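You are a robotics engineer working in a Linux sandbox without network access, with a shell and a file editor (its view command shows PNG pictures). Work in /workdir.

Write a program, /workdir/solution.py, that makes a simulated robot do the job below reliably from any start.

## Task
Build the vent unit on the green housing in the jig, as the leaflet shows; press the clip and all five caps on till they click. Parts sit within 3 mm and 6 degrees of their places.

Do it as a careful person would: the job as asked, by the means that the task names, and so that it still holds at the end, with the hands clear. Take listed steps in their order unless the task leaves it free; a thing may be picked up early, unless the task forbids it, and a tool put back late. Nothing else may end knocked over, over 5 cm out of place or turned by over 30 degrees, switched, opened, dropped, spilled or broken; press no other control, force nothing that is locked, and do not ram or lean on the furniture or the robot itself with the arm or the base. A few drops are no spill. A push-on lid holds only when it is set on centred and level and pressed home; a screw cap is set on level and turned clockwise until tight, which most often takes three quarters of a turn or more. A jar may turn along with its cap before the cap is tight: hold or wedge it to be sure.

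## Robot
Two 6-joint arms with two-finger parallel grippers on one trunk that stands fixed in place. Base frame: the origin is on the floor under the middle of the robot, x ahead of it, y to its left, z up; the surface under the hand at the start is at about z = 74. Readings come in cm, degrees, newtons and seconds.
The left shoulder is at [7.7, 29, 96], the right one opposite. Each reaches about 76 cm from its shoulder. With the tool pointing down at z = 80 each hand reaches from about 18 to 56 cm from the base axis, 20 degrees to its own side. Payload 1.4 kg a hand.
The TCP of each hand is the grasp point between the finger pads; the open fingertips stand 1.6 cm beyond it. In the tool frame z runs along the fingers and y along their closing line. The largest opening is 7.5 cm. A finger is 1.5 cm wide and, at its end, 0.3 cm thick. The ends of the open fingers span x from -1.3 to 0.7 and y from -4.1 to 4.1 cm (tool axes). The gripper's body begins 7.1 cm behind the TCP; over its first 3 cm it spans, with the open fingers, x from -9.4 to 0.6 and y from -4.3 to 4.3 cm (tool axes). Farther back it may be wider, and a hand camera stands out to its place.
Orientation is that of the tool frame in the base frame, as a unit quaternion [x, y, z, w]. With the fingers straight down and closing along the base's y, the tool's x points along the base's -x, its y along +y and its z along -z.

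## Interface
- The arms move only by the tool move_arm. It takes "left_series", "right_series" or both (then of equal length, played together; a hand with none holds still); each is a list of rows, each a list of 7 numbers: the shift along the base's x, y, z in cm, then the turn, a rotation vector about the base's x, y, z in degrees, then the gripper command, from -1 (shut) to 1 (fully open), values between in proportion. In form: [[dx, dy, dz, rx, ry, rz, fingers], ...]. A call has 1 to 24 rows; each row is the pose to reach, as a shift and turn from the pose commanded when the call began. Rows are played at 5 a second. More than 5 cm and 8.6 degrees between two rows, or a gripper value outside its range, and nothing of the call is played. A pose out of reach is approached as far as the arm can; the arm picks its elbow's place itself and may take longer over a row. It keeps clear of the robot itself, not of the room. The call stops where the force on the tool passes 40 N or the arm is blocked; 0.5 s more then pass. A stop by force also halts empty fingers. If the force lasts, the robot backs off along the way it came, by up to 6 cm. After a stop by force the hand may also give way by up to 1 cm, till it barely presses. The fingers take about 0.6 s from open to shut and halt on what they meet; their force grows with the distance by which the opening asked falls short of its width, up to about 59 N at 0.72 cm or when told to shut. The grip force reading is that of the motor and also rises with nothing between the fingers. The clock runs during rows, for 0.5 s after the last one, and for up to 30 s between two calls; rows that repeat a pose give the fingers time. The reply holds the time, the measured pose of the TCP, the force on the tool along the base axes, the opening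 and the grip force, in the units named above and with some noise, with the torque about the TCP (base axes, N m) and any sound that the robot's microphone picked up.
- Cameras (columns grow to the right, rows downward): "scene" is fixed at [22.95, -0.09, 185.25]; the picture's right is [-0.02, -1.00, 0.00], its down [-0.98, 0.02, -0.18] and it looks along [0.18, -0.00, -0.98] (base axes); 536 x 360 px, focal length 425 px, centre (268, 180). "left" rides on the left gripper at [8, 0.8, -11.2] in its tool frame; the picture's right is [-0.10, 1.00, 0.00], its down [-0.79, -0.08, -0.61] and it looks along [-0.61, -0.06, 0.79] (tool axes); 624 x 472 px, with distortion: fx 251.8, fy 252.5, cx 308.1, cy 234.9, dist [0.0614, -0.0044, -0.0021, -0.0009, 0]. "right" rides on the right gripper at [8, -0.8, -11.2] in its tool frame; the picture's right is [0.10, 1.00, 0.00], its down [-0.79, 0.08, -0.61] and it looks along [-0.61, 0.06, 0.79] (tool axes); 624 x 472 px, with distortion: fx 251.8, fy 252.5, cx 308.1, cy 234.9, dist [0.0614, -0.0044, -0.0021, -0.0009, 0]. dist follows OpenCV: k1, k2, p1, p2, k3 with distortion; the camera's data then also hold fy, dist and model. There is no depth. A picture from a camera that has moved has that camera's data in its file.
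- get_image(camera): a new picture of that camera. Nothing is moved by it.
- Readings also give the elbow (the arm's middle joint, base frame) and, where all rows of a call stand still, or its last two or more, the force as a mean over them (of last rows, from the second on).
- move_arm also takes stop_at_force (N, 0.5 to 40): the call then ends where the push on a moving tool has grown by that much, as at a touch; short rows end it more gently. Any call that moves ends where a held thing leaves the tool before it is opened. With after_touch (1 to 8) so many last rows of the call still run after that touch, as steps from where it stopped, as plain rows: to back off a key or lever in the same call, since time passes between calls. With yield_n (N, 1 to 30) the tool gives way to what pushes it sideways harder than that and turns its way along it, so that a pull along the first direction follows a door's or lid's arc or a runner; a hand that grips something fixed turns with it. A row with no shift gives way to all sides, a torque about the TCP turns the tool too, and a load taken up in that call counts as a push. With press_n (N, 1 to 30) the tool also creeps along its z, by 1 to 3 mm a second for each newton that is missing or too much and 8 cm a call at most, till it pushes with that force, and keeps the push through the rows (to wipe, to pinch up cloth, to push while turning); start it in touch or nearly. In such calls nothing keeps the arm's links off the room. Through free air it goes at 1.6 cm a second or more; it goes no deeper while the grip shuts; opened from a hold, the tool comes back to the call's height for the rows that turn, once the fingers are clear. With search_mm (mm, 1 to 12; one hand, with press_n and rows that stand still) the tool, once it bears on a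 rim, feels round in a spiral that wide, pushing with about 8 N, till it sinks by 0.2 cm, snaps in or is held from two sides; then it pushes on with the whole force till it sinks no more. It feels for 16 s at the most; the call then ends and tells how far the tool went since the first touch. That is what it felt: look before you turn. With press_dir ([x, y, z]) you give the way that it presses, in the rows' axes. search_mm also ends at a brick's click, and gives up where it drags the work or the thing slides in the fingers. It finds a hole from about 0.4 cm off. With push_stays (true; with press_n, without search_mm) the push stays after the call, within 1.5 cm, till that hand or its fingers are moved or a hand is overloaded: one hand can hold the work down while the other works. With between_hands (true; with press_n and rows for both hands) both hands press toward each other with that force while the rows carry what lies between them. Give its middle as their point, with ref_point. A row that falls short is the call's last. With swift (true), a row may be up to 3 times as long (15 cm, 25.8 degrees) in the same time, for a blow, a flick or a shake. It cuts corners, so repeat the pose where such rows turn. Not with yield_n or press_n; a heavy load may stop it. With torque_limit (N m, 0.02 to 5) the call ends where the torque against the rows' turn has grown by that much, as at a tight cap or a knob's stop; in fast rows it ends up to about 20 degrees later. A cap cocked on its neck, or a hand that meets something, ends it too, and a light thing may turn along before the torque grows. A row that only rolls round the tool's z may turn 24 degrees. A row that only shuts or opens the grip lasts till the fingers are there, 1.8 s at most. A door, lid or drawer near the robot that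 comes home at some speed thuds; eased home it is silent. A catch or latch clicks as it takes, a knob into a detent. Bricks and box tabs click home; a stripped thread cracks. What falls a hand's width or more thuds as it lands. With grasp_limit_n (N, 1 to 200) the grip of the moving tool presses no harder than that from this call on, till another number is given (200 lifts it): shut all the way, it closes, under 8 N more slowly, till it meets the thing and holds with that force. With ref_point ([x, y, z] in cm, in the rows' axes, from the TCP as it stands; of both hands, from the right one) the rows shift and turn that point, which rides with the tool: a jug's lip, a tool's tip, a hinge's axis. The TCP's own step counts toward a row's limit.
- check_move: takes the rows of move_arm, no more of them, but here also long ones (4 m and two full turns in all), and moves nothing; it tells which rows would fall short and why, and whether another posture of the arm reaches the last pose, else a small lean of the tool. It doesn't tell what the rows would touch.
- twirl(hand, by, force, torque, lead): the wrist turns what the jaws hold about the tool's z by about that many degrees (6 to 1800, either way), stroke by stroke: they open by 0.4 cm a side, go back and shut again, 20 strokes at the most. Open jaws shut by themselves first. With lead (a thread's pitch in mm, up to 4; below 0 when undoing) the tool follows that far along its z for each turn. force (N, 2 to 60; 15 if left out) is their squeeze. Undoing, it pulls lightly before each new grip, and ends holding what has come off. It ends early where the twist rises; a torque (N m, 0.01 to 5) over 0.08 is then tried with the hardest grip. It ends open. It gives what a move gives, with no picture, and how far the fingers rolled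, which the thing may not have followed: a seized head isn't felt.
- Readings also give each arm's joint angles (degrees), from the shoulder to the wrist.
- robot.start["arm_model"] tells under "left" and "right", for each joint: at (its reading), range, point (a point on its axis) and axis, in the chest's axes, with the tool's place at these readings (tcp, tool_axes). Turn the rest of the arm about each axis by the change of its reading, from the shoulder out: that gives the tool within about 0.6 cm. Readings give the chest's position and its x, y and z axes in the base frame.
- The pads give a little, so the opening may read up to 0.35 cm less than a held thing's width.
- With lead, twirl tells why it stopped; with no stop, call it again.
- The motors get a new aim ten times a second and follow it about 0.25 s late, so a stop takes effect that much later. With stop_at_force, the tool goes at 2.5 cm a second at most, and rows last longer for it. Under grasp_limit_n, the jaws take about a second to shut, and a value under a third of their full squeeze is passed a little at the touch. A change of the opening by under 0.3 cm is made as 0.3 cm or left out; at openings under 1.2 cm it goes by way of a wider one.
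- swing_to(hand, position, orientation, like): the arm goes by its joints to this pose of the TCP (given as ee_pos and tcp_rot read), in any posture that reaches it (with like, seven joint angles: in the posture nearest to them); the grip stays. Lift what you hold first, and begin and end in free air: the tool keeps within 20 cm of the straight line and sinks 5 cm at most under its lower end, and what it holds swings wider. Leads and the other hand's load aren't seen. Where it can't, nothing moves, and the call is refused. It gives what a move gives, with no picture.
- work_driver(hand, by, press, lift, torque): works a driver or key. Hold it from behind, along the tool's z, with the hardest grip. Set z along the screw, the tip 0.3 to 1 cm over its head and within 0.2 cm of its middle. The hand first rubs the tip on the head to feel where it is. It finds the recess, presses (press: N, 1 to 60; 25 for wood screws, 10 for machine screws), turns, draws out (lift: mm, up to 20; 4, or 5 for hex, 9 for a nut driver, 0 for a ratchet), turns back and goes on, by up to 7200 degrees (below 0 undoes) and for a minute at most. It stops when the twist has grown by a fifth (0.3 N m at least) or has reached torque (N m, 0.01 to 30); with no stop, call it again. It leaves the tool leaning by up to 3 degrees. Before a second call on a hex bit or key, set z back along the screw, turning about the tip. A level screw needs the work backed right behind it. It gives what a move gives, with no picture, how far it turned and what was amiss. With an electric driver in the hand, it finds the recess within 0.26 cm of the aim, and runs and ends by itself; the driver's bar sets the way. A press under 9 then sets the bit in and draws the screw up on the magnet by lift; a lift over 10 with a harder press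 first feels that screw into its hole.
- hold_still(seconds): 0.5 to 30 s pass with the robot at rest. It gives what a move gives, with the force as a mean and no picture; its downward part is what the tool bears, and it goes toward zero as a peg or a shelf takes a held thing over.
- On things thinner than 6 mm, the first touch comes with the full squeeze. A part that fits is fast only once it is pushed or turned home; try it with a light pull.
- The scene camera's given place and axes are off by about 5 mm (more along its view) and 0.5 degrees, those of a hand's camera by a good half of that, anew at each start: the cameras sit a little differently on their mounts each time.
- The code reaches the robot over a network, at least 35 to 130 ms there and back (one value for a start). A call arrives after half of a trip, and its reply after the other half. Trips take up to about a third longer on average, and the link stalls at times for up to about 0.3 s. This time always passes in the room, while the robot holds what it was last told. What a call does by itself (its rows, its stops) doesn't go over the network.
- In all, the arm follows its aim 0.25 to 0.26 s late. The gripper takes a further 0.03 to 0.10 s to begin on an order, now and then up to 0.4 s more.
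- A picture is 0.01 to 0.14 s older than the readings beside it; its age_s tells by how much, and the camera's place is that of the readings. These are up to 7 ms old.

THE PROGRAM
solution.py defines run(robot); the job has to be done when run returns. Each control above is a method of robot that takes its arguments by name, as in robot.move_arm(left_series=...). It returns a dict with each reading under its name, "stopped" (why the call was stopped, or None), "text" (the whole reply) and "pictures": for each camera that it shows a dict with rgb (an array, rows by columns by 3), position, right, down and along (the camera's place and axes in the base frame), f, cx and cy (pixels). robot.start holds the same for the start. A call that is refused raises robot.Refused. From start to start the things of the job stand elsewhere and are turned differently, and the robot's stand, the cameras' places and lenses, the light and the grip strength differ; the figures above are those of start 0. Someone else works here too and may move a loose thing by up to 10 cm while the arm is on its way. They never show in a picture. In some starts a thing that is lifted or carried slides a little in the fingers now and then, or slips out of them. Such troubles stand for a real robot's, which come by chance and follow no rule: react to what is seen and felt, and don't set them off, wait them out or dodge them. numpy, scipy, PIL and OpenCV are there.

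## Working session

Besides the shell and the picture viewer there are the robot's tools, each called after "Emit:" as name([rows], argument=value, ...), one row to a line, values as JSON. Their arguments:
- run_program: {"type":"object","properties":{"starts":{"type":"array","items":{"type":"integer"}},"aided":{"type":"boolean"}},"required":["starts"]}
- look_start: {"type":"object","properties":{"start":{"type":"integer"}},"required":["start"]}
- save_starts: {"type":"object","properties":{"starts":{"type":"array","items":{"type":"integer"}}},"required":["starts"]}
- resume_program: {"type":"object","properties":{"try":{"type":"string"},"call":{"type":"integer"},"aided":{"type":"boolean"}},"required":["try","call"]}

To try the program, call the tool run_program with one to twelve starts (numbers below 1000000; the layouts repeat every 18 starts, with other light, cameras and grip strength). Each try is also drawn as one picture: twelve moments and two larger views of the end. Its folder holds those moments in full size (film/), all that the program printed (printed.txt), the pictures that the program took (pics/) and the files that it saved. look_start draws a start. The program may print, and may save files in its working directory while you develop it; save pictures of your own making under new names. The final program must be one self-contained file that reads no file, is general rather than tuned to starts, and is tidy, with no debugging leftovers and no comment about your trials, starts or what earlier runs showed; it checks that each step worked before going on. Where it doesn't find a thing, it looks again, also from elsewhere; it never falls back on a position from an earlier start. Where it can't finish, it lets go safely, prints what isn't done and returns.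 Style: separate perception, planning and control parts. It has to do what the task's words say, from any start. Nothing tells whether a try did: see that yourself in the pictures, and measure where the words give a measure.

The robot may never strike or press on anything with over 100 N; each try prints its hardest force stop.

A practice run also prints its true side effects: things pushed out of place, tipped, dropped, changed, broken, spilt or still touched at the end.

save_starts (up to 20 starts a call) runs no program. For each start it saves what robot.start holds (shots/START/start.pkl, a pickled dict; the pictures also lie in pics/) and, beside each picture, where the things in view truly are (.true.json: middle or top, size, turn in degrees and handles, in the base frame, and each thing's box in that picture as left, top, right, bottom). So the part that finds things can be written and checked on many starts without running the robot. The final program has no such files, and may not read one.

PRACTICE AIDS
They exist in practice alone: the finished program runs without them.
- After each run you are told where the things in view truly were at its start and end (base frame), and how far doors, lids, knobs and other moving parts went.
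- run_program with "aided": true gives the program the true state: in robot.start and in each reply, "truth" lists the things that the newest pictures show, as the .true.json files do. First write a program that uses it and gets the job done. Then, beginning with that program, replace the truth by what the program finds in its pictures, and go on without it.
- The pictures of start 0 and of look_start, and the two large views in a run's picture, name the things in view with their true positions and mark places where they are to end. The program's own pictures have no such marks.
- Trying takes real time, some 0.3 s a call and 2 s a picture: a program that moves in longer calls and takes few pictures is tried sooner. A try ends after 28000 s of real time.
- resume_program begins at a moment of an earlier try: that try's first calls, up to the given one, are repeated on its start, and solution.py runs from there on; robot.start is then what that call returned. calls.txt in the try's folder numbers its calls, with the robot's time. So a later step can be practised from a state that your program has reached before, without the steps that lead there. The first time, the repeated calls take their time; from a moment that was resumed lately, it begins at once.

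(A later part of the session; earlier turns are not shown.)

```bash
cd /workdir; ls; wc -l src/*; cat src/a_geom.py src/b_shapes.py
```

```text
ba.py
ba0.py
bp.py
build.py
cal.pkl
cams.pkl
col.py
col2.py
dv.py
em.py
em2.py
em3.py
exlib.py
ff.py
fr.py
hs.py
kin.py
lib.py
mont.py
old
pics
runs
shots
solution.py
src
start0
t1.py
t2.py
t3.py
t4.py
t5.py
t6.py
t7.py
v
x_fric.py
x_fric2.py
  245 src/a_geom.py
  143 src/b_shapes.py
  233 src/c_vision.py
  184 src/c_wfind.py
  116 src/d_kinematics.py
  921 total
"""Builds the vent unit on the housing in the jig with a two-armed robot.

Lengths are in cm and angles in degrees.  Poses are 4 x 4 matrices.  The file has these parts:
geometry, shapes of the things, perception, planning, control, and the job itself.
"""
import itertools
from collections import namedtuple
from functools import cached_property, lru_cache

import cv2
import numpy as np
from scipy.linalg import block_diag
from scipy.ndimage import gaussian_filter1d, map_coordinates, maximum_filter1d
from scipy.spatial import ConvexHull
from scipy.spatial.transform import Rotation

# ======================================================================================
# Geometry
# ======================================================================================

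UP = np.array([0.0, 0.0, 1.0])


def unit(v):
    v = np.asarray(v, float)
    return v / np.maximum(np.linalg.norm(v, axis=-1, keepdims=True), 1e-12)


def turn(rotvec):
    """Rotation matrix of a rotation vector in degrees."""
    return cv2.Rodrigues(np.radians(np.asarray(rotvec, float)))[0]


def turn_of(matrix):
    """Rotation vector, in degrees, of a rotation matrix."""
    return Rotation.from_matrix(matrix[:3, :3]).as_rotvec(degrees=True)


def pose(place=(0, 0, 0), axes=None):
    T = np.eye(4)
    T[:3, 3] = place
    if axes is not None:
        T[:3, :3] = axes
    return T


def flat_pose(place, yaw=0.0):
    return pose(place, turn([0, 0, yaw]))


def inverse(T):
    return pose(-T[:3, :3].T @ T[:3, 3], T[:3, :3].T)


def apply(T, points):
    """Many points moved by one pose, or one point moved by many poses."""
    return np.asarray(points, float) @ np.swapaxes(T[..., :3, :3], -1, -2) + T[..., :3, 3]


def shifted(T, shift):
    return pose(T[:3, 3] + shift, T[:3, :3])


def nudged(T, step):
    """T moved by a step of six numbers (shift, turn) in its own axes."""
    return T @ pose(step[:3], turn(step[3:]))


def step_between(A, B):
    """The step for which nudged(A, step) is B."""
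    D = inverse(A) @ B
    return np.r_[D[:3, 3], turn_of(D)]


def heading_of(vector):
    return np.degrees(np.arctan2(vector[..., 1], vector[..., 0]))


def yaw_of(T):
    return heading_of(T[:3, 0])


def tilt_of(T):
    return np.degrees(np.arccos(np.clip(T[2, 2], -1, 1)))


def wrap(angle, period=360.0):
    return (angle + period / 2) % period - period / 2


class Block:
    """A convex solid with flat faces."""

    def __init__(self, corners, stuff):
        self.stuff = stuff
        self.corners = np.asarray(corners, float)
        hull = ConvexHull(self.corners)
        planes = hull.equations
        first = np.argmax(planes[:, :3] @ planes[:, :3].T > 0.99999, axis=1)
        self.planes = planes[np.unique(first)]
        edges = {}
        for k, (triangle, others) in enumerate(zip(hull.simplices, hull.neighbors)):
            for corner, other in zip(triangle, others):
                if first[k] != first[other]:
                    edges[tuple(sorted(set(triangle) - {corner}))] = (planes[k, :3], planes[other, :3])
        self.edges = [(self.corners[a], self.corners[b], faces) for (a, b), faces in sorted(edges.items())]


def box(x, y, z, stuff, yaw=0):
    return Block(np.array(list(itertools.product(x, y, z))) @ turn([0, 0, yaw]).T, stuff)


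Drum = namedtuple("Drum", "x y radius bottom top stuff")


class Shape:
    """A rigid thing made of blocks and upright drums, with points along its edges.

    A solid whose stuff is ANY only hides what is behind it.
    """

    def __init__(self, solids, spacing=0.25):
        self.solids = solids
        self.blocks = [s for s in solids if isinstance(s, Block)]
        self.drums = [s for s in solids if isinstance(s, Drum)]
        self.stuff = np.array([s.stuff for s in self.blocks + self.drums])
        most = max([len(b.planes) for b in self.blocks], default=1)
        self.planes = np.array([np.resize(b.planes, (most, 4)) for b in self.blocks], np.float32)
        self.rounds = np.array([d[:5] for d in self.drums], float).reshape(-1, 5)
        self.spacing = spacing
        rows = []
        for block in self.blocks:
            for a, b, faces in block.edges:
                rows += [np.r_[a + t * (b - a), unit(b - a), faces[0], faces[1]]
                         for t in self._fractions(np.linalg.norm(b - a))]
        for drum in self.drums:
            for angle in 2 * np.pi * self._fractions(max(2 * np.pi * drum.radius, 12 * spacing)):
                out = np.array([np.cos(angle), np.sin(angle), 0])
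                for z, end in ((drum.bottom, -UP), (drum.top, UP)):
                    if end[2] > 0 or drum.top - drum.bottom > 0.1:
                        rows.append(np.r_[drum.radius * out + [drum.x, drum.y, z], -out[1], out[0], 0, out, end])
        self.rows = np.array(rows)
        corners = [b.corners for b in self.blocks]
        corners += [[(x - r, y - r, bottom), (x + r, y + r, top)] for x, y, r, bottom, top in self.rounds]
        self.low, self.high = np.vstack(corners).min(0), np.vstack(corners).max(0)

    def _fractions(self, length):
        count = int(length / self.spacing + 0.37)
        return (np.arange(count) + 0.5) / max(count, 1)

    def outline(self, eye):
        """Points on the edges and outlines that face the eye, and the directions of these edges."""
        sight = eye - self.rows[:, :3]
        facing = ((sight * self.rows[:, 6:9]).sum(1) > 0) | ((sight * self.rows[:, 9:]).sum(1) > 0)
        points, ways = [self.rows[:, :3]], [self.rows[:, 3:6]]
        for x, y, radius, bottom, top in self.rounds:
            heights = bottom + (top - bottom) * self._fractions(top - bottom)
            toward = np.arctan2(eye[1] - y, eye[0] - x)
            spread = np.arccos(min(radius / np.hypot(eye[0] - x, eye[1] - y), 1.0))
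            for angle in (toward - spread, toward + spread):
                foot = [x + radius * np.cos(angle), y + radius * np.sin(angle), 0]
                points.append(foot + heights[:, None] * UP)
                ways.append(np.tile(UP, (len(heights), 1)))
        points, ways = np.vstack(points), np.vstack(ways)
        return points, ways, np.r_[facing, np.ones(len(points) - len(facing), bool)]

    def cast(self, eye, rays):
        """For each ray: how far it goes to this shape, what stuff it meets and the normal there."""
        depth, stuff, normal = np.full(len(rays), np.inf), np.zeros(len(rays), int), np.zeros((len(rays), 3))
        with np.errstate(divide="ignore", invalid="ignore"):
            ends = (np.array([self.low, self.high]) - eye)[:, None] / rays
            near = np.flatnonzero(ends.min(0).max(1) <= ends.max(0).min(1))
            if not len(near):
                return depth, stuff, normal
            rays = rays[near]
            hits = [hit(eye, rays) for hit, solids in ((self._hit_blocks, self.blocks), (self._hit_drums, self.drums))
                    if solids]
        reach, normals = np.hstack([h[0] for h in hits]), np.hstack([h[1] for h in hits])
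        each, first = np.arange(len(rays)), reach.argmin(1)
        depth[near], stuff[near], normal[near] = reach[each, first], self.stuff[first], normals[each, first]
        return depth, stuff, normal

    def _hit_blocks(self, eye, rays):
        normals = self.planes[..., :3]
        slope = np.einsum("bpk,rk->prb", normals, rays.astype(np.float32), optimize=True)
        t = -(normals @ eye + self.planes[..., 3]).T[:, None].astype(np.float32) / slope
        entries = np.where(slope < 0, t, -np.inf)
        enter, leave = entries.max(0), np.where(slope >= 0, t, np.inf).min(0)
        reach = np.where((enter < leave) & (enter > 0), enter, np.inf)
        return reach, normals[np.arange(len(normals)), entries.argmax(0)]

    def _hit_drums(self, eye, rays):
        x, y, radius, bottom, top = self.rounds.T
        ox, oy, dx, dy, dz = eye[0] - x, eye[1] - y, rays[:, :1], rays[:, 1:2], rays[:, 2:]
        a, b = dx * dx + dy * dy, ox * dx + oy * dy
        root = np.sqrt(b * b - a * (ox * ox + oy * oy - radius * radius))
        t_low, t_high = (bottom - eye[2]) / dz, (top - eye[2]) / dz
        wall, lid = (-b - root) / a, np.minimum(t_low, t_high)
        enter, leave = np.maximum(wall, lid), np.minimum((-b + root) / a, np.maximum(t_low, t_high))
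        reach = np.where((enter < leave) & (enter > 0), enter, np.inf)
        side = np.stack([(ox + wall * dx) / radius, (oy + wall * dy) / radius, 0 * wall], -1)
        return reach, np.where((wall > lid)[..., None], side, -np.sign(dz)[..., None] * UP)


def cast(things, eye, rays):
    """Casts rays at (shape, pose) pairs: depth, stuff, normal and the index of what each ray meets."""
    depth, stuff = np.full(len(rays), 1e4), np.zeros(len(rays), int)
    normal, index = np.zeros((len(rays), 3)), np.full(len(rays), -1)
    for k, (shape, T) in enumerate(things):
        d, s, n = shape.cast(apply(inverse(T), eye), rays @ T[:3, :3])
        first = d < depth
        depth[first], stuff[first], normal[first], index[first] = d[first], s[first], n[first] @ T[:3, :3].T, k
    return depth, stuff, normal, index


class Lens:
    """Maps between points in a camera's axes and its pixels."""

    def __init__(self, data):
        self.height, self.width = data["rgb"].shape[:2]
        self.focal = np.array([data["f"], data.get("fy", data["f"])], float)
        self.centre = np.array([data["cx"], data["cy"]], float) - 0.5
        self.k1, self.k2, self.p1, self.p2, self.k3 = data.get("dist", np.zeros(5))

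    def _distort(self, xy):
        x, y = xy[..., 0], xy[..., 1]
        r2 = np.minimum(x * x + y * y, 4.0)
        gain = 1 + r2 * (self.k1 + r2 * (self.k2 + r2 * self.k3))
        return np.stack([x * gain + 2 * self.p1 * x * y + self.p2 * (r2 + 2 * x * x),
                         y * gain + 2 * self.p2 * x * y + self.p1 * (r2 + 2 * y * y)], -1)

    def project(self, points):
        return self._distort(points[..., :2] / np.maximum(points[..., 2:], 0.01)) * self.focal + self.centre

    def rays(self, pixels):
        wanted = (np.asarray(pixels, float) - self.centre) / self.focal
        xy = wanted.copy()
        for _ in range(8):
            xy += 0.85 * (wanted - self._distort(xy))
        return unit(np.concatenate([xy, np.ones_like(xy[..., :1])], -1))

    def shows(self, pixels, margin=0):
        return np.all((pixels >= margin) & (pixels <= np.array([self.width, self.height]) - 1 - margin), -1)


# ======================================================================================
# Shapes of the things.  Each stands on z = 0 of its own axes.
# ======================================================================================

ANY, TABLE, GREEN, METAL, DARK, SLATE, WHITE, YELLOW, BRASS, ORANGE, BLUE, PLEATS, STEEL, HOLE = range(14)
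QUARTERS = (0, 90, 180, 270)

PLATE, FLOOR, POST_TOP, PIN_TOP, SPINDLE_TOP = 9.445, 1.18, 3.61, 6.0, 4.3
PIN_PLACES = [(x, y) for x in (-5.6, 5.6) for y in (-5.6, 5.6)]
SLOT_DISTANCE = 6.3
RACK_TOP, RACK_SLOTS = 1.2, (-6.75, -2.25, 2.25, 6.75)


def square(half, bottom, top, stuff):
    return box((-half, half), (-half, half), (bottom, top), stuff)


def jig_solids():
    solids = [square(PLATE, 0, 0.8, METAL), square(7, 0.8, 1.16, GREEN), Drum(0, 0, 0.3, 1.16, 4.25, STEEL)]
    solids += [Drum(x, y, 0.29, POST_TOP, 5.93, GREEN) for x, y in PIN_PLACES]
    for yaw in QUARTERS:
        solids.append(box((4.26, 7), (4.26, 7), (1.16, POST_TOP), GREEN, yaw))
        for side in (-1, 1):
            solids.append(box((7.07, 8.06), (side * 4.04, side * 6.59), (0.8, 1.99), DARK, yaw))
            solids += [box(rib, (side * 3.7, side * 4.26), (1.16, POST_TOP), GREEN, yaw)
                       for rib in ((5.71, 5.93), (6.67, 7))]
    return solids


def rack_solids():
    rails = [box((-2.5, 2.5), (y + side * 0.35, y + side * 0.69), (1.12, 2.3), DARK)
             for y in RACK_SLOTS for side in (-1, 1)]
    return rails + [box((-3.5, 3.5), (-8.88, 8.88), (0, 1.12), DARK)]


def hole(x, y, radius, height):
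    return Drum(x, y, radius, height, height + 0.005, HOLE)


def stack(stuff, *steps):
    """Drums on top of each other, each given by its radius and its top."""
    bottoms = [0] + [top for _, top in steps]
    return [Drum(0, 0, radius, bottom, top, stuff) for (radius, top), bottom in zip(steps, bottoms)]


def cover_solids():
    corners = [(sx * x, sy * y, z) for sx in (-1, 1) for sy in (-1, 1) for x, y in ((7, 6.66), (6.66, 7))
               for z in (0, 0.26)]
    return ([Block(corners, GREEN), Drum(0, 0, 1.3, 0.26, 2.06, GREEN), hole(0, 0, 0.89, 2.06)]
            + [hole(x, y, 0.375, 0.26) for x, y in PIN_PLACES])


class Kind:
    """A kind of part: its shape, and how it is held.

    width is the size between the fingers, tips the height of the fingertips over its underside, squeeze the
    grip in newtons, and period the turn after which it looks the same (0 if it is round).
    """

    def __init__(self, name, count, stuff, solids, width, tips, squeeze, period=0):
        self.name, self.count, self.stuff = name, count, stuff
        self.width, self.tips, self.squeeze, self.period = width, tips, squeeze, period
        self.shape = Shape(solids, 0.25 if period else 0.15)
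        self.radius, self.height = self.shape.high[0], self.shape.high[2]


BUSH = Kind("brass bush", 1, BRASS, stack(BRASS, (1.0, 0.26), (0.59, 2.48)) + [hole(0, 0, 0.32, 2.48)],
            width=1.2, tips=1.1, squeeze=30)
FAN = Kind("fan wheel", 1, SLATE,
           stack(SLATE, (4.2, 0.19), (1.19, 2.18)) + [hole(0, 0, 0.64, 2.18), Drum(0, 0, 3.9, 0.3, 1.0, ANY)],
           width=2.4, tips=1.1, squeeze=30)
CLIP = Kind("spindle clip", 1, YELLOW, stack(YELLOW, (0.9, 0.8), (0.78, 0.93)), width=1.8, tips=0.2, squeeze=30)
FILTER = Kind("filter", 4, BLUE,
              [box((-4.2, 4.2), (-0.25, 0.25), (0, 3.5), BLUE), box((-3.7, 3.7), (-0.255, 0.255), (0.6, 3.09), PLEATS)],
              width=0.5, tips=2.0, squeeze=25, period=180)
DAMPER = Kind("rubber damper", 4, DARK, stack(DARK, (0.9, 1.2)) + [hole(0, 0, 0.42, 1.2)],
              width=1.8, tips=0.3, squeeze=12)
COVER = Kind("cover", 1, GREEN, cover_solids(), width=2.6, tips=0.7, squeeze=40, period=90)
CAP = Kind("corner cap", 4, WHITE, stack(WHITE, (0.8, 1.22), (0.68, 1.37)), width=1.6, tips=0.4, squeeze=30)
DUST_CAP = Kind("dust cap", 1, ORANGE, stack(ORANGE, (1.7, 1.33), (1.58, 1.47)), width=3.4, tips=0.4, squeeze=30)
KINDS = (BUSH, FAN, CLIP, FILTER, DAMPER, COVER, CAP, DUST_CAP)

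JIG = Shape(jig_solids())
RACK = Shape(rack_solids())
TABLE_TOP = Shape([square(200, -2, -1, TABLE)], 100)

# Sections through a finger in the tool's axes: z, front x, back x, inner y and outer y.
FINGER_SECTIONS = ((1.6, 0.54, -0.67, 0.0, 0.28), (-0.87, 0.48, -2.63, 0.0, 0.76), (-2.8, 0.52, -4.78, 0.2, 1.49),
                   (-4.3, 0.52, -6.1, 0.2, 2.13), (-5.15, 0.52, -9.3, 0.2, 2.45))
TIP, TIP_FRONT = FINGER_SECTIONS[0][:2]
WIDEST = 7.5
CAMERA_BODY = box((4.5, 10.2), (-2.6, 2.6), (-14, -9.6), ANY)


def hand_shape(opening):
    return _hand_shape(round(opening * 50) / 50)


@lru_cache(maxsize=None)
def _hand_shape(opening):
    solids = []
    for side in (-1, 1):
        rings = [[(x, side * (opening / 2 + y), z) for x in (front, back) for y in (inner, outer)]
                 for z, front, back, inner, outer in FINGER_SECTIONS]
        solids += [Block(a + b, SLATE) for a, b in zip(rings, rings[1:])]
    half = max(4.5, opening / 2 + 2.7)
    body = [box((-9.5, 0.8), (-half, half), (-9.5, -5.0), ANY), box((-8, 0.5), (-4, 4), (-20, -9.5), ANY)]
    return Shape(solids + body, 0.2)


class Part:
    """One part, and where it is believed to be."""

    def __init__(self, kind, place, score=0.0):
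        self.kind, self.pose, self.score = kind, place, score


class Bench:
    """All that is known of the things, in the jig's axes, whose origin is on the table under the spindle."""

    def __init__(self):
        self.loose, self.fitted = [], []
        self.rack = None
        self.walls = np.zeros((0, 3))

    def unit_things(self):
        return [(JIG, np.eye(4))] + [(part.kind.shape, part.pose) for part in self.fitted]

    def table_things(self, without=None):
        things = [(part.kind.shape, part.pose) for part in self.loose if part is not without]
        return things + ([] if self.rack is None else [(RACK, self.rack)])

    def things(self, without=None):
        return self.unit_things() + self.table_things(without)

    def loose_of(self, kind):
        return [part for part in self.loose if part.kind is kind]

    def missing(self):
        known = [part.kind for part in self.loose + self.fitted]
        return [kind for kind in KINDS if known.count(kind) < kind.count]
```

```bash
cd /workdir; cat src/c_vision.py src/d_kinematics.py
```

```text
# ======================================================================================
# Perception: pictures, edges and fits
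# ======================================================================================

GAMMA = 2.2
SWELL = 0.3
TABLE_TINT = np.array([-0.18, 0.14])
# For each stuff, the ranges of log(red / green), log(blue / green) and brightness (the table's is 1).
LOOKS = {
    ANY: ((-9, 9), (-9, 9), (0.001, 99)),
    TABLE: ((-0.32, -0.09), (0.06, 0.26), (0.4, 1.9)),
    GREEN: ((-0.55, -0.09), (-0.75, -0.17), (0.25, 3.0)),
    METAL: ((-0.06, 0.14), (-0.15, 0.06), (0.65, 4.0)),
    DARK: ((-0.2, 0.25), (-0.25, 0.2), (0.001, 0.6)),
    SLATE: ((-0.2, 0.2), (-0.22, 0.12), (0.03, 1.0)),
    WHITE: ((-0.05, 0.15), (-0.17, 0.05), (0.85, 4.0)),
    YELLOW: ((0.05, 0.35), (-3.0, -0.6), (0.5, 3.0)),
    BRASS: ((0.1, 0.6), (-2.5, -0.4), (0.15, 3.0)),
    ORANGE: ((0.55, 1.5), (-2.0, -0.4), (0.2, 2.0)),
    BLUE: ((-1.5, -0.38), (0.28, 0.8), (0.15, 1.6)),
    PLEATS: ((-0.12, 0.2), (-0.25, 0.08), (0.15, 2.0)),
    STEEL: ((-0.25, 0.15), (-0.35, 0.1), (0.4, 3.0)),
    HOLE: ((-9, 9), (-9, 9), (0.001, 1.2)),
}
LOOK_RANGES = np.array([[a, b, np.log(light)] for _, (a, b, light) in sorted(LOOKS.items())], np.float32)
LOOK_MARGINS = np.array([0.04, 0.04, 0.15], np.float32)


def tint_of(rgb):
    logs = np.log(np.maximum(rgb, 0) + 4)
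    return np.stack([logs[..., 0] - logs[..., 1], logs[..., 2] - logs[..., 1], logs[..., 1]], -1)


class Picture:
    """A camera's picture, with its colours measured against those of the table."""

    def __init__(self, data):
        self.lens = Lens(data)
        self.rgb = data["rgb"].astype(np.float32)
        axes = Rotation.from_matrix(np.array([data["right"], data["down"], data["along"]]).T).as_matrix()
        self.given = pose(data["position"], axes)
        self.maps = {}
        self.smooth = cv2.GaussianBlur(self.rgb, (0, 0), 0.7)
        tint = tint_of(cv2.resize(self.rgb, None, fx=0.25, fy=0.25, interpolation=cv2.INTER_AREA)).reshape(-1, 3)
        table = tint[(np.abs(tint[:, :2] - TABLE_TINT).max(1) < 0.1) & (tint[:, 2] > np.log(50))]
        self.balance = np.zeros(3, np.float32) + [0, 0, np.log(100)]
        if len(table) > 100:
            self.balance = np.median(table, 0) - np.r_[TABLE_TINT, 0]

    def likeness(self, rgb, stuff):
        """From 0 to 1: how well colours go with a stuff."""
        tint, ranges = tint_of(rgb) - self.balance, LOOK_RANGES[stuff]
        beyond = np.maximum(np.maximum(ranges[..., 0] - tint, tint - ranges[..., 1]), 0) / LOOK_MARGINS
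        return np.exp(-0.5 * (beyond ** 2).sum(-1))

    def map_of(self, stuff):
        if stuff not in self.maps:
            self.maps[stuff] = self.likeness(self.smooth, stuff).astype(np.float32)
        return self.maps[stuff]

    def grid(self, step):
        """Rays through every so many pixels, as rows and columns."""
        rows, columns = np.mgrid[0:self.lens.height:step, 0:self.lens.width:step]
        return self.lens.rays(np.stack([columns, rows], -1))

    def hidden_by(self, things, step=4):
        """Which pixels these things cover, with a small margin."""
        rays = self.grid(step)
        hit = cast(things, np.zeros(3), rays.reshape(-1, 3))[3].reshape(rays.shape[:2]) >= 0
        hit = np.kron(hit, np.ones((step, step))).astype(np.uint8)[:self.lens.height, :self.lens.width]
        return cv2.dilate(hit, np.ones((step + 1, step + 1), np.uint8), anchor=(0, 0)) > 0

    def colours(self, pixels):
        pixels = np.asarray(pixels, np.float32)
        rows = pixels.reshape(len(pixels), -1, 2)
        found = cv2.remap(self.rgb, rows[..., 0], rows[..., 1], cv2.INTER_CUBIC, borderMode=cv2.BORDER_REPLICATE)
        return found.reshape(pixels.shape[:-1] + (3,))


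class Edges:
    """Edge points that a picture ought to show of some things, and where it has them.

    Things are (shape, pose) pairs in the camera's axes; the others hide them or stand behind them.
    """

    STEP = 0.5
    SIDE = 2.0

    def __init__(self, picture, things, others):
        self.picture = picture
        lens, scene, eye = picture.lens, things + others, np.zeros(3)
        points, ways, ids = [], [], []
        for shape, T in things:
            p, w, facing = shape.outline(inverse(T)[:3, 3])
            points.append(apply(T, p[facing]))
            ways.append(w[facing] @ T[:3, :3].T)
            ids.append(np.flatnonzero(facing))
        points, ways, ids = np.vstack(points), np.vstack(ways), np.concatenate(ids)
        pixels, distance = lens.project(points), np.linalg.norm(points, axis=1)
        along = lens.project(points + 0.01 * ways) - pixels
        keep = (points[:, 2] > 2) & lens.shows(pixels, 5) & (np.linalg.norm(along, axis=1) * points[:, 2] > 0.6)
        keep[keep] = cast(scene, eye, unit(points[keep]))[0] > distance[keep] - 0.12
        points, pixels, along, distance, ids = points[keep], pixels[keep], unit(along[keep]), distance[keep], ids[keep]
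        across = np.stack([-along[:, 1], along[:, 0]], 1)
        probes = lens.rays(pixels + np.array([-2.4, -0.5, 0.5, 2.4])[:, None, None] * across).reshape(-1, 3)
        depth, stuff, normal, index = (a.reshape((4, len(points)) + a.shape[1:]) for a in cast(scene, eye, probes))

        def alike(a, b, cosine):
            return (stuff[a] == stuff[b]) & (((normal[a] * normal[b]).sum(1) > cosine) | (stuff[a] == ANY))

        own = (index >= 0) & (index < len(things)) & (np.abs(depth - distance) < 0.6)
        keep = own[1:3].any(0) & ~(own & (stuff == ANY)).any(0) & (depth.min(0) > distance - 1.5)
        clean = alike(0, 1, 0.3) & alike(2, 3, 0.3)
        border = (stuff[1] != stuff[2]) & (stuff[0] == stuff[1]) & (stuff[2] == stuff[3])
        keep &= border | (clean & ~alike(1, 2, 0.8))
        self.trust = np.where(border & clean, 1.0, 0.4)[keep]
        self.points, self.across, self.ids = points[keep], across[keep], ids[keep]
        self.stuffs, self.outward = stuff[1:3, keep], (1.0 * own[1] - own[2])[keep]
        self.pixels, self.quality, self.weights = pixels[keep], 0 * self.trust, 0 * self.trust

    def search(self, motion, reach):
        """Looks across each edge, up to reach pixels from where this motion puts it."""
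        if not len(self.points):
            return
        start = self.picture.lens.project(apply(motion, self.points))
        side = int(self.SIDE / self.STEP)
        count = int(np.ceil(reach / self.STEP)) + side + 2
        offsets = np.arange(-count, count + 1) * self.STEP
        line = start[:, None] + offsets[:, None] * self.across[:, None]
        along = self.across[:, None, ::-1] * [1, -1]
        profile = sum(self.picture.colours(line + k * along) for k in (-1, 0, 1)) / 3
        before, after, offsets = profile[:, :-2 * side], profile[:, 2 * side:], offsets[side:-side]
        light = np.maximum(profile, 1) ** GAMMA
        slope = gaussian_filter1d(light, 1.3, axis=1, order=1)[:, side:-side] / self.STEP
        sharpness = np.maximum((slope * unit(light[:, 2 * side:] - light[:, :-2 * side])).sum(-1), 0)
        strength = sharpness / (GAMMA * np.maximum((before + after).mean(-1) / 2, 20) ** (GAMMA - 1))
        like_before, like_after = (
            maximum_filter1d(self.picture.likeness(profile, stuff[:, None]), 4, axis=1, origin=origin)
            for stuff, origin in zip(self.stuffs, (1, -2)))
        fitting = (0.03 + like_before[:, :-2 * side]) * (0.03 + like_after[:, 2 * side:])
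        peak = (sharpness[:, 1:-1] >= sharpness[:, :-2]) & (sharpness[:, 1:-1] > sharpness[:, 2:])
        quality = (strength ** 2 / (strength ** 2 + 7 ** 2) * np.sqrt(fitting))[:, 1:-1] * peak
        best = (quality * np.exp(-0.5 * (offsets[1:-1] / reach) ** 2)).argmax(1)
        each = np.arange(len(best))
        left, middle, right = (sharpness[each, best + k] for k in range(3))
        shift = np.clip(0.5 * (left - right) / np.minimum(left - 2 * middle + right, -1e-6), -0.5, 0.5)
        self.pixels = start + (offsets[best + 1] + shift * self.STEP)[:, None] * self.across
        self.quality = quality[each, best] * self.picture.lens.shows(self.pixels, 3)
        self.weights = self.quality * self.trust

    def misses(self, motion, swell=0.0):
        """By how many pixels the edges, moved and with their outlines swollen, miss those found."""
        pixels = self.picture.lens.project(apply(motion, self.points))
        return ((pixels - self.pixels) * self.across).sum(1) + swell * self.outward

    def support(self, swell):
        """The share of the edges between different stuffs that the picture bears out."""
        plain = self.stuffs[0] != self.stuffs[1]
        if not plain.any():
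            return 0.0
        return float(np.mean(((np.abs(self.misses(np.eye(4), swell)) < 1) & (self.quality > 0.25))[plain]))


def robust_fit(misses, weights, start, prior, scale, rounds=4):
    """Minimises weighted misses, discounting those beyond scale, with a prior information matrix about zero.

    Returns the solution and its information matrix.
    """
    x = np.array(start, float)
    for _ in range(rounds):
        r = misses(x)
        J = np.stack([(misses(x + 1e-3 * e) - r) / 1e-3 for e in np.eye(len(x))], 1)
        w = weights / (1 + (r / scale) ** 2) ** 2 / max(scale, 1.0) ** 2
        information = J.T @ (J * w[:, None]) + prior
        x -= np.linalg.solve(information, J.T @ (w * r) + prior @ x)
    return x, information


def information_of(*spread):
    return np.diag(1 / np.square(np.array(spread, float)))


Fit = namedtuple("Fit", "pose information support edges")


def fit_edges(picture, pivot, things, others, prior, reach, start=np.zeros(6)):
    """Moves things together, about a pivot, till their edges lie on those in the picture.

    All poses are in the camera's axes.  The prior is the information on the pivot's step beforehand.
    The fit holds the pivot's new pose.  As blur makes things look bigger or smaller, their swell is fitted too.
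    """
    step, prior, back = np.r_[start, 0], block_diag(prior, SWELL ** -2), inverse(pivot)
    for k, r in enumerate([r for r in (16, 11, 8, 5, 3.5) if r <= reach] + [2.5, 1.5]):
        if k == 0 or r in (8, 2.5):
            drawn = nudged(pivot, step[:6])
            edges = Edges(picture, [(shape, drawn @ back @ T) for shape, T in things], others)

        def motion(x, undo=inverse(drawn)):
            return nudged(pivot, x[:6]) @ undo

        edges.search(motion(step), r)
        step, information = robust_fit(lambda x: edges.misses(motion(x), x[6]), edges.weights, step, prior, 0.55 * r)
    edges.points = apply(motion(step), edges.points)
    information = np.linalg.inv(np.linalg.inv(information)[:6, :6])
    return Fit(nudged(pivot, step[:6]), information, edges.support(step[6]), edges)


def seen_from(camera, things):
    back = inverse(camera)
    return [(shape, back @ T) for shape, T in things]


def rough_turn(picture, things, others, span):
    """The turn about the camera, up to span degrees, that lays the colours of the jig best on the picture."""
    rays = picture.grid(5).reshape(-1, 3)
    stuff = cast(things, np.zeros(3), rays)[1]
    free = ~picture.hidden_by(others)[::5, ::5]
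    green, table = (cv2.GaussianBlur(picture.map_of(s), (0, 0), 2)[::5, ::5] for s in (GREEN, TABLE))
    marks = [(rays[chosen][::1 + chosen.sum() // 300], chosen.sum() * free * scores) for chosen, scores in
             ((stuff == GREEN, 2 * green - 1), ((stuff == METAL) | (stuff == DARK), 0.6 - 1.2 * (green + table)))
             if chosen.any()]
    best = np.zeros(3)
    for size, count in ((2.5, int(np.ceil(span / 2.5))), (1.0, 1), (0.4, 1)):
        options = best + size * np.array(list(itertools.product(range(-count, count + 1), repeat=3)))
        turns = Rotation.from_rotvec(options, degrees=True).as_matrix().transpose(0, 2, 1)
        total = np.zeros(len(options))
        for some, scores in marks:
            pixels = picture.lens.project(some @ turns) / 5
            total += map_coordinates(scores, [pixels[..., 1], pixels[..., 0]], order=1).mean(1)
        best = options[total.argmax()]
    return np.r_[0, 0, 0, best]


# ======================================================================================
# Planning: the arms' kinematics and their calibration
# ======================================================================================


class Chain:
    """An arm's joints as the robot describes them.  Works on rows of joint angles."""

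    def __init__(self, start, side):
        model = start["arm_model"][side]
        ranges = np.array(model["range"], float)
        self.used = np.flatnonzero(ranges[:, 1] > ranges[:, 0])
        self.limits, self.home = ranges[self.used].T, np.array(model["at"])[self.used]
        chest = pose(start["chest position"], np.array(start["chest axes"]).T)
        self.points = apply(chest, np.array(model["point"])[self.used])
        self.axes = unit(np.array(model["axis"])[self.used] @ chest[:3, :3].T)
        self.end = chest @ pose(model["tcp"], Rotation.from_matrix(np.array(model["tool_axes"]).T).as_matrix())
        self.cross = np.cross(np.eye(3), self.axes[:, None])
        upper, fore = np.diff(self.points[1:4], axis=0)
        self.straight = self.home[2] - np.degrees(np.arctan2(np.cross(upper, fore) @ self.axes[2], upper @ fore))

    def links(self, joints):
        """The tool's poses, and the points and axes of the joints."""
        angles = np.radians(np.atleast_2d(joints) - self.home)[..., None, None]
        turns = np.eye(3) + np.sin(angles) * self.cross + (1 - np.cos(angles)) * (self.cross @ self.cross)
        steps = np.tile(np.eye(4), turns.shape[:2] + (1, 1))
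        steps[..., :3, :3], steps[..., :3, 3] = turns, self.points - (turns @ self.points[..., None])[..., 0]
        for k in range(1, 6):
            steps[:, k] = steps[:, k - 1] @ steps[:, k]
        points = (steps[..., :3, :3] @ self.points[..., None])[..., 0] + steps[..., :3, 3]
        return steps[:, 5] @ self.end, points, (steps[..., :3, :3] @ self.axes[..., None])[..., 0]

    def forward(self, joints):
        return self.links(joints)[0].reshape(np.shape(joints)[:-1] + (4, 4))

    def solve(self, tools, seed=None, margin=0.0, offsets=0.0):
        """Joint angles that, with offsets added, come nearest to these poses, and by how far they miss them."""
        goals = np.reshape(tools, (-1, 4, 4))
        joints = np.tile(self.home if seed is None else seed, (len(goals), 1))
        if seed is None:
            wrist, aim = self.points[4] - self.points[0], apply(goals @ inverse(self.end), self.points[4]) - self.points[0]
            joints[:, 0] += self.axes[0, 2] * wrap(heading_of(aim) - heading_of(wrist))
        low, high = self.limits + [[margin], [-margin]]
        low[2] = max(low[2], self.straight + 2 * margin)
        misses, busy = np.zeros(len(goals)), np.arange(len(goals))
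        for _ in range(30):
            now, points, axes = self.links(joints[busy] + offsets)
            twist = Rotation.from_matrix(goals[busy, :3, :3] @ now[:, :3, :3].transpose(0, 2, 1)).as_rotvec()
            error = np.hstack([goals[busy, :3, 3] - now[:, :3, 3], 20 * twist])
            misses[busy] = np.linalg.norm(error, axis=1)
            J = np.concatenate([np.cross(axes, now[:, None, :3, 3] - points), 20 * axes], 2)
            damping = (0.01 + 0.3 * np.minimum(misses[busy], 10))[:, None, None] * np.eye(6)
            step = np.degrees(np.linalg.solve(J @ J.transpose(0, 2, 1) + damping, J @ error[..., None]))[..., 0]
            step *= 20 / np.maximum(np.abs(step).max(1, keepdims=True), 20)
            moved = np.clip(joints[busy] + step, low, high)
            going = np.abs(moved - joints[busy]).max(1) > 2e-3
            joints[busy], busy = moved, busy[going]
            if not len(busy):
                break
        return joints.reshape(np.shape(tools)[:-2] + (6,)), misses.reshape(np.shape(tools)[:-2])

    def slack(self, joints):
        """How many degrees these joint angles keep from their limits and from a straight elbow."""
        room = np.minimum(joints - self.limits[0], self.limits[1] - joints).min(-1)
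        return np.minimum(room, (joints[..., 2] - self.straight) / 2)


class Calibration:
    """Where a hand's camera truly is, in the jig's axes, at given joint readings; learnt from views of the jig."""

    # Spreads of the joints' offsets, of their sag, of the base's pose and of the camera's mount.
    SPREAD = np.r_[0.7, 1, 1, 3.5, 3, 3.5, 0.01, 0.7, 0.7, 0.7, 0.5, 0.2,
                   3, 3, 1, 0.2, 0.2, 2.5, 0.35, 0.35, 0.35, 0.35, 0.35, 0.35]
    SCATTER = np.square([0.06, 0.06, 0.06, 0.12, 0.12, 0.12])
    LEVERS = np.array([50, 50, 30, 15, 15, 5])

    def __init__(self, chain, base, mount):
        self.chain, self.base, self.mount = chain, base, mount
        self.errors = np.zeros(len(self.SPREAD))
        self.joints, self.cameras, self.weights = [], [], []

    def _bends(self, joints):
        tools, points, axes = self.chain.links(joints)
        weight = apply(tools, [-3.5, 0, -11])[:, None]
        return (np.cross(weight - points, -UP) * axes).sum(-1) / self.LEVERS

    def _cameras(self, joints, bends, errors):
        tools = self.chain.forward(joints + errors[:6] + errors[6:12] * bends)
        return nudged(self.base, errors[12:18]) @ tools @ nudged(self.mount, errors[18:])

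    def camera(self, joints):
        return self._cameras(joints, self._bends(joints)[0], self.errors)

    def solve(self, cameras, seed=None, margin=0.0):
        """The joint readings at which the camera has these poses, and by how far they miss them."""
        base, mount = nudged(self.base, self.errors[12:18]), nudged(self.mount, self.errors[18:])
        joints, misses = self.chain.solve(inverse(base) @ cameras @ inverse(mount), seed, margin, self.errors[:6])
        return joints - self.errors[6:12] * self._bends(joints).reshape(joints.shape), misses

    def learn(self, joints, camera, information):
        self.joints.append(joints)
        self.cameras.append(inverse(camera))
        covariance = np.linalg.inv(information) + np.diag(self.SCATTER)
        self.weights.append(np.linalg.cholesky(np.linalg.inv(covariance)).T)
        joints, backs, weights = np.array(self.joints), np.array(self.cameras), np.array(self.weights)
        bends = self._bends(joints)

        def misses(x):
            D = backs @ self._cameras(joints, bends, x)
            steps = np.hstack([D[:, :3, 3], Rotation.from_matrix(D[:, :3, :3]).as_rotvec(degrees=True)])
            return (weights @ steps[..., None]).ravel()

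        for scale in (30, 4) if len(joints) < 8 else (4,):
            self.errors = robust_fit(misses, scale ** 2, self.errors, information_of(*self.SPREAD), scale, 2)[0]
```

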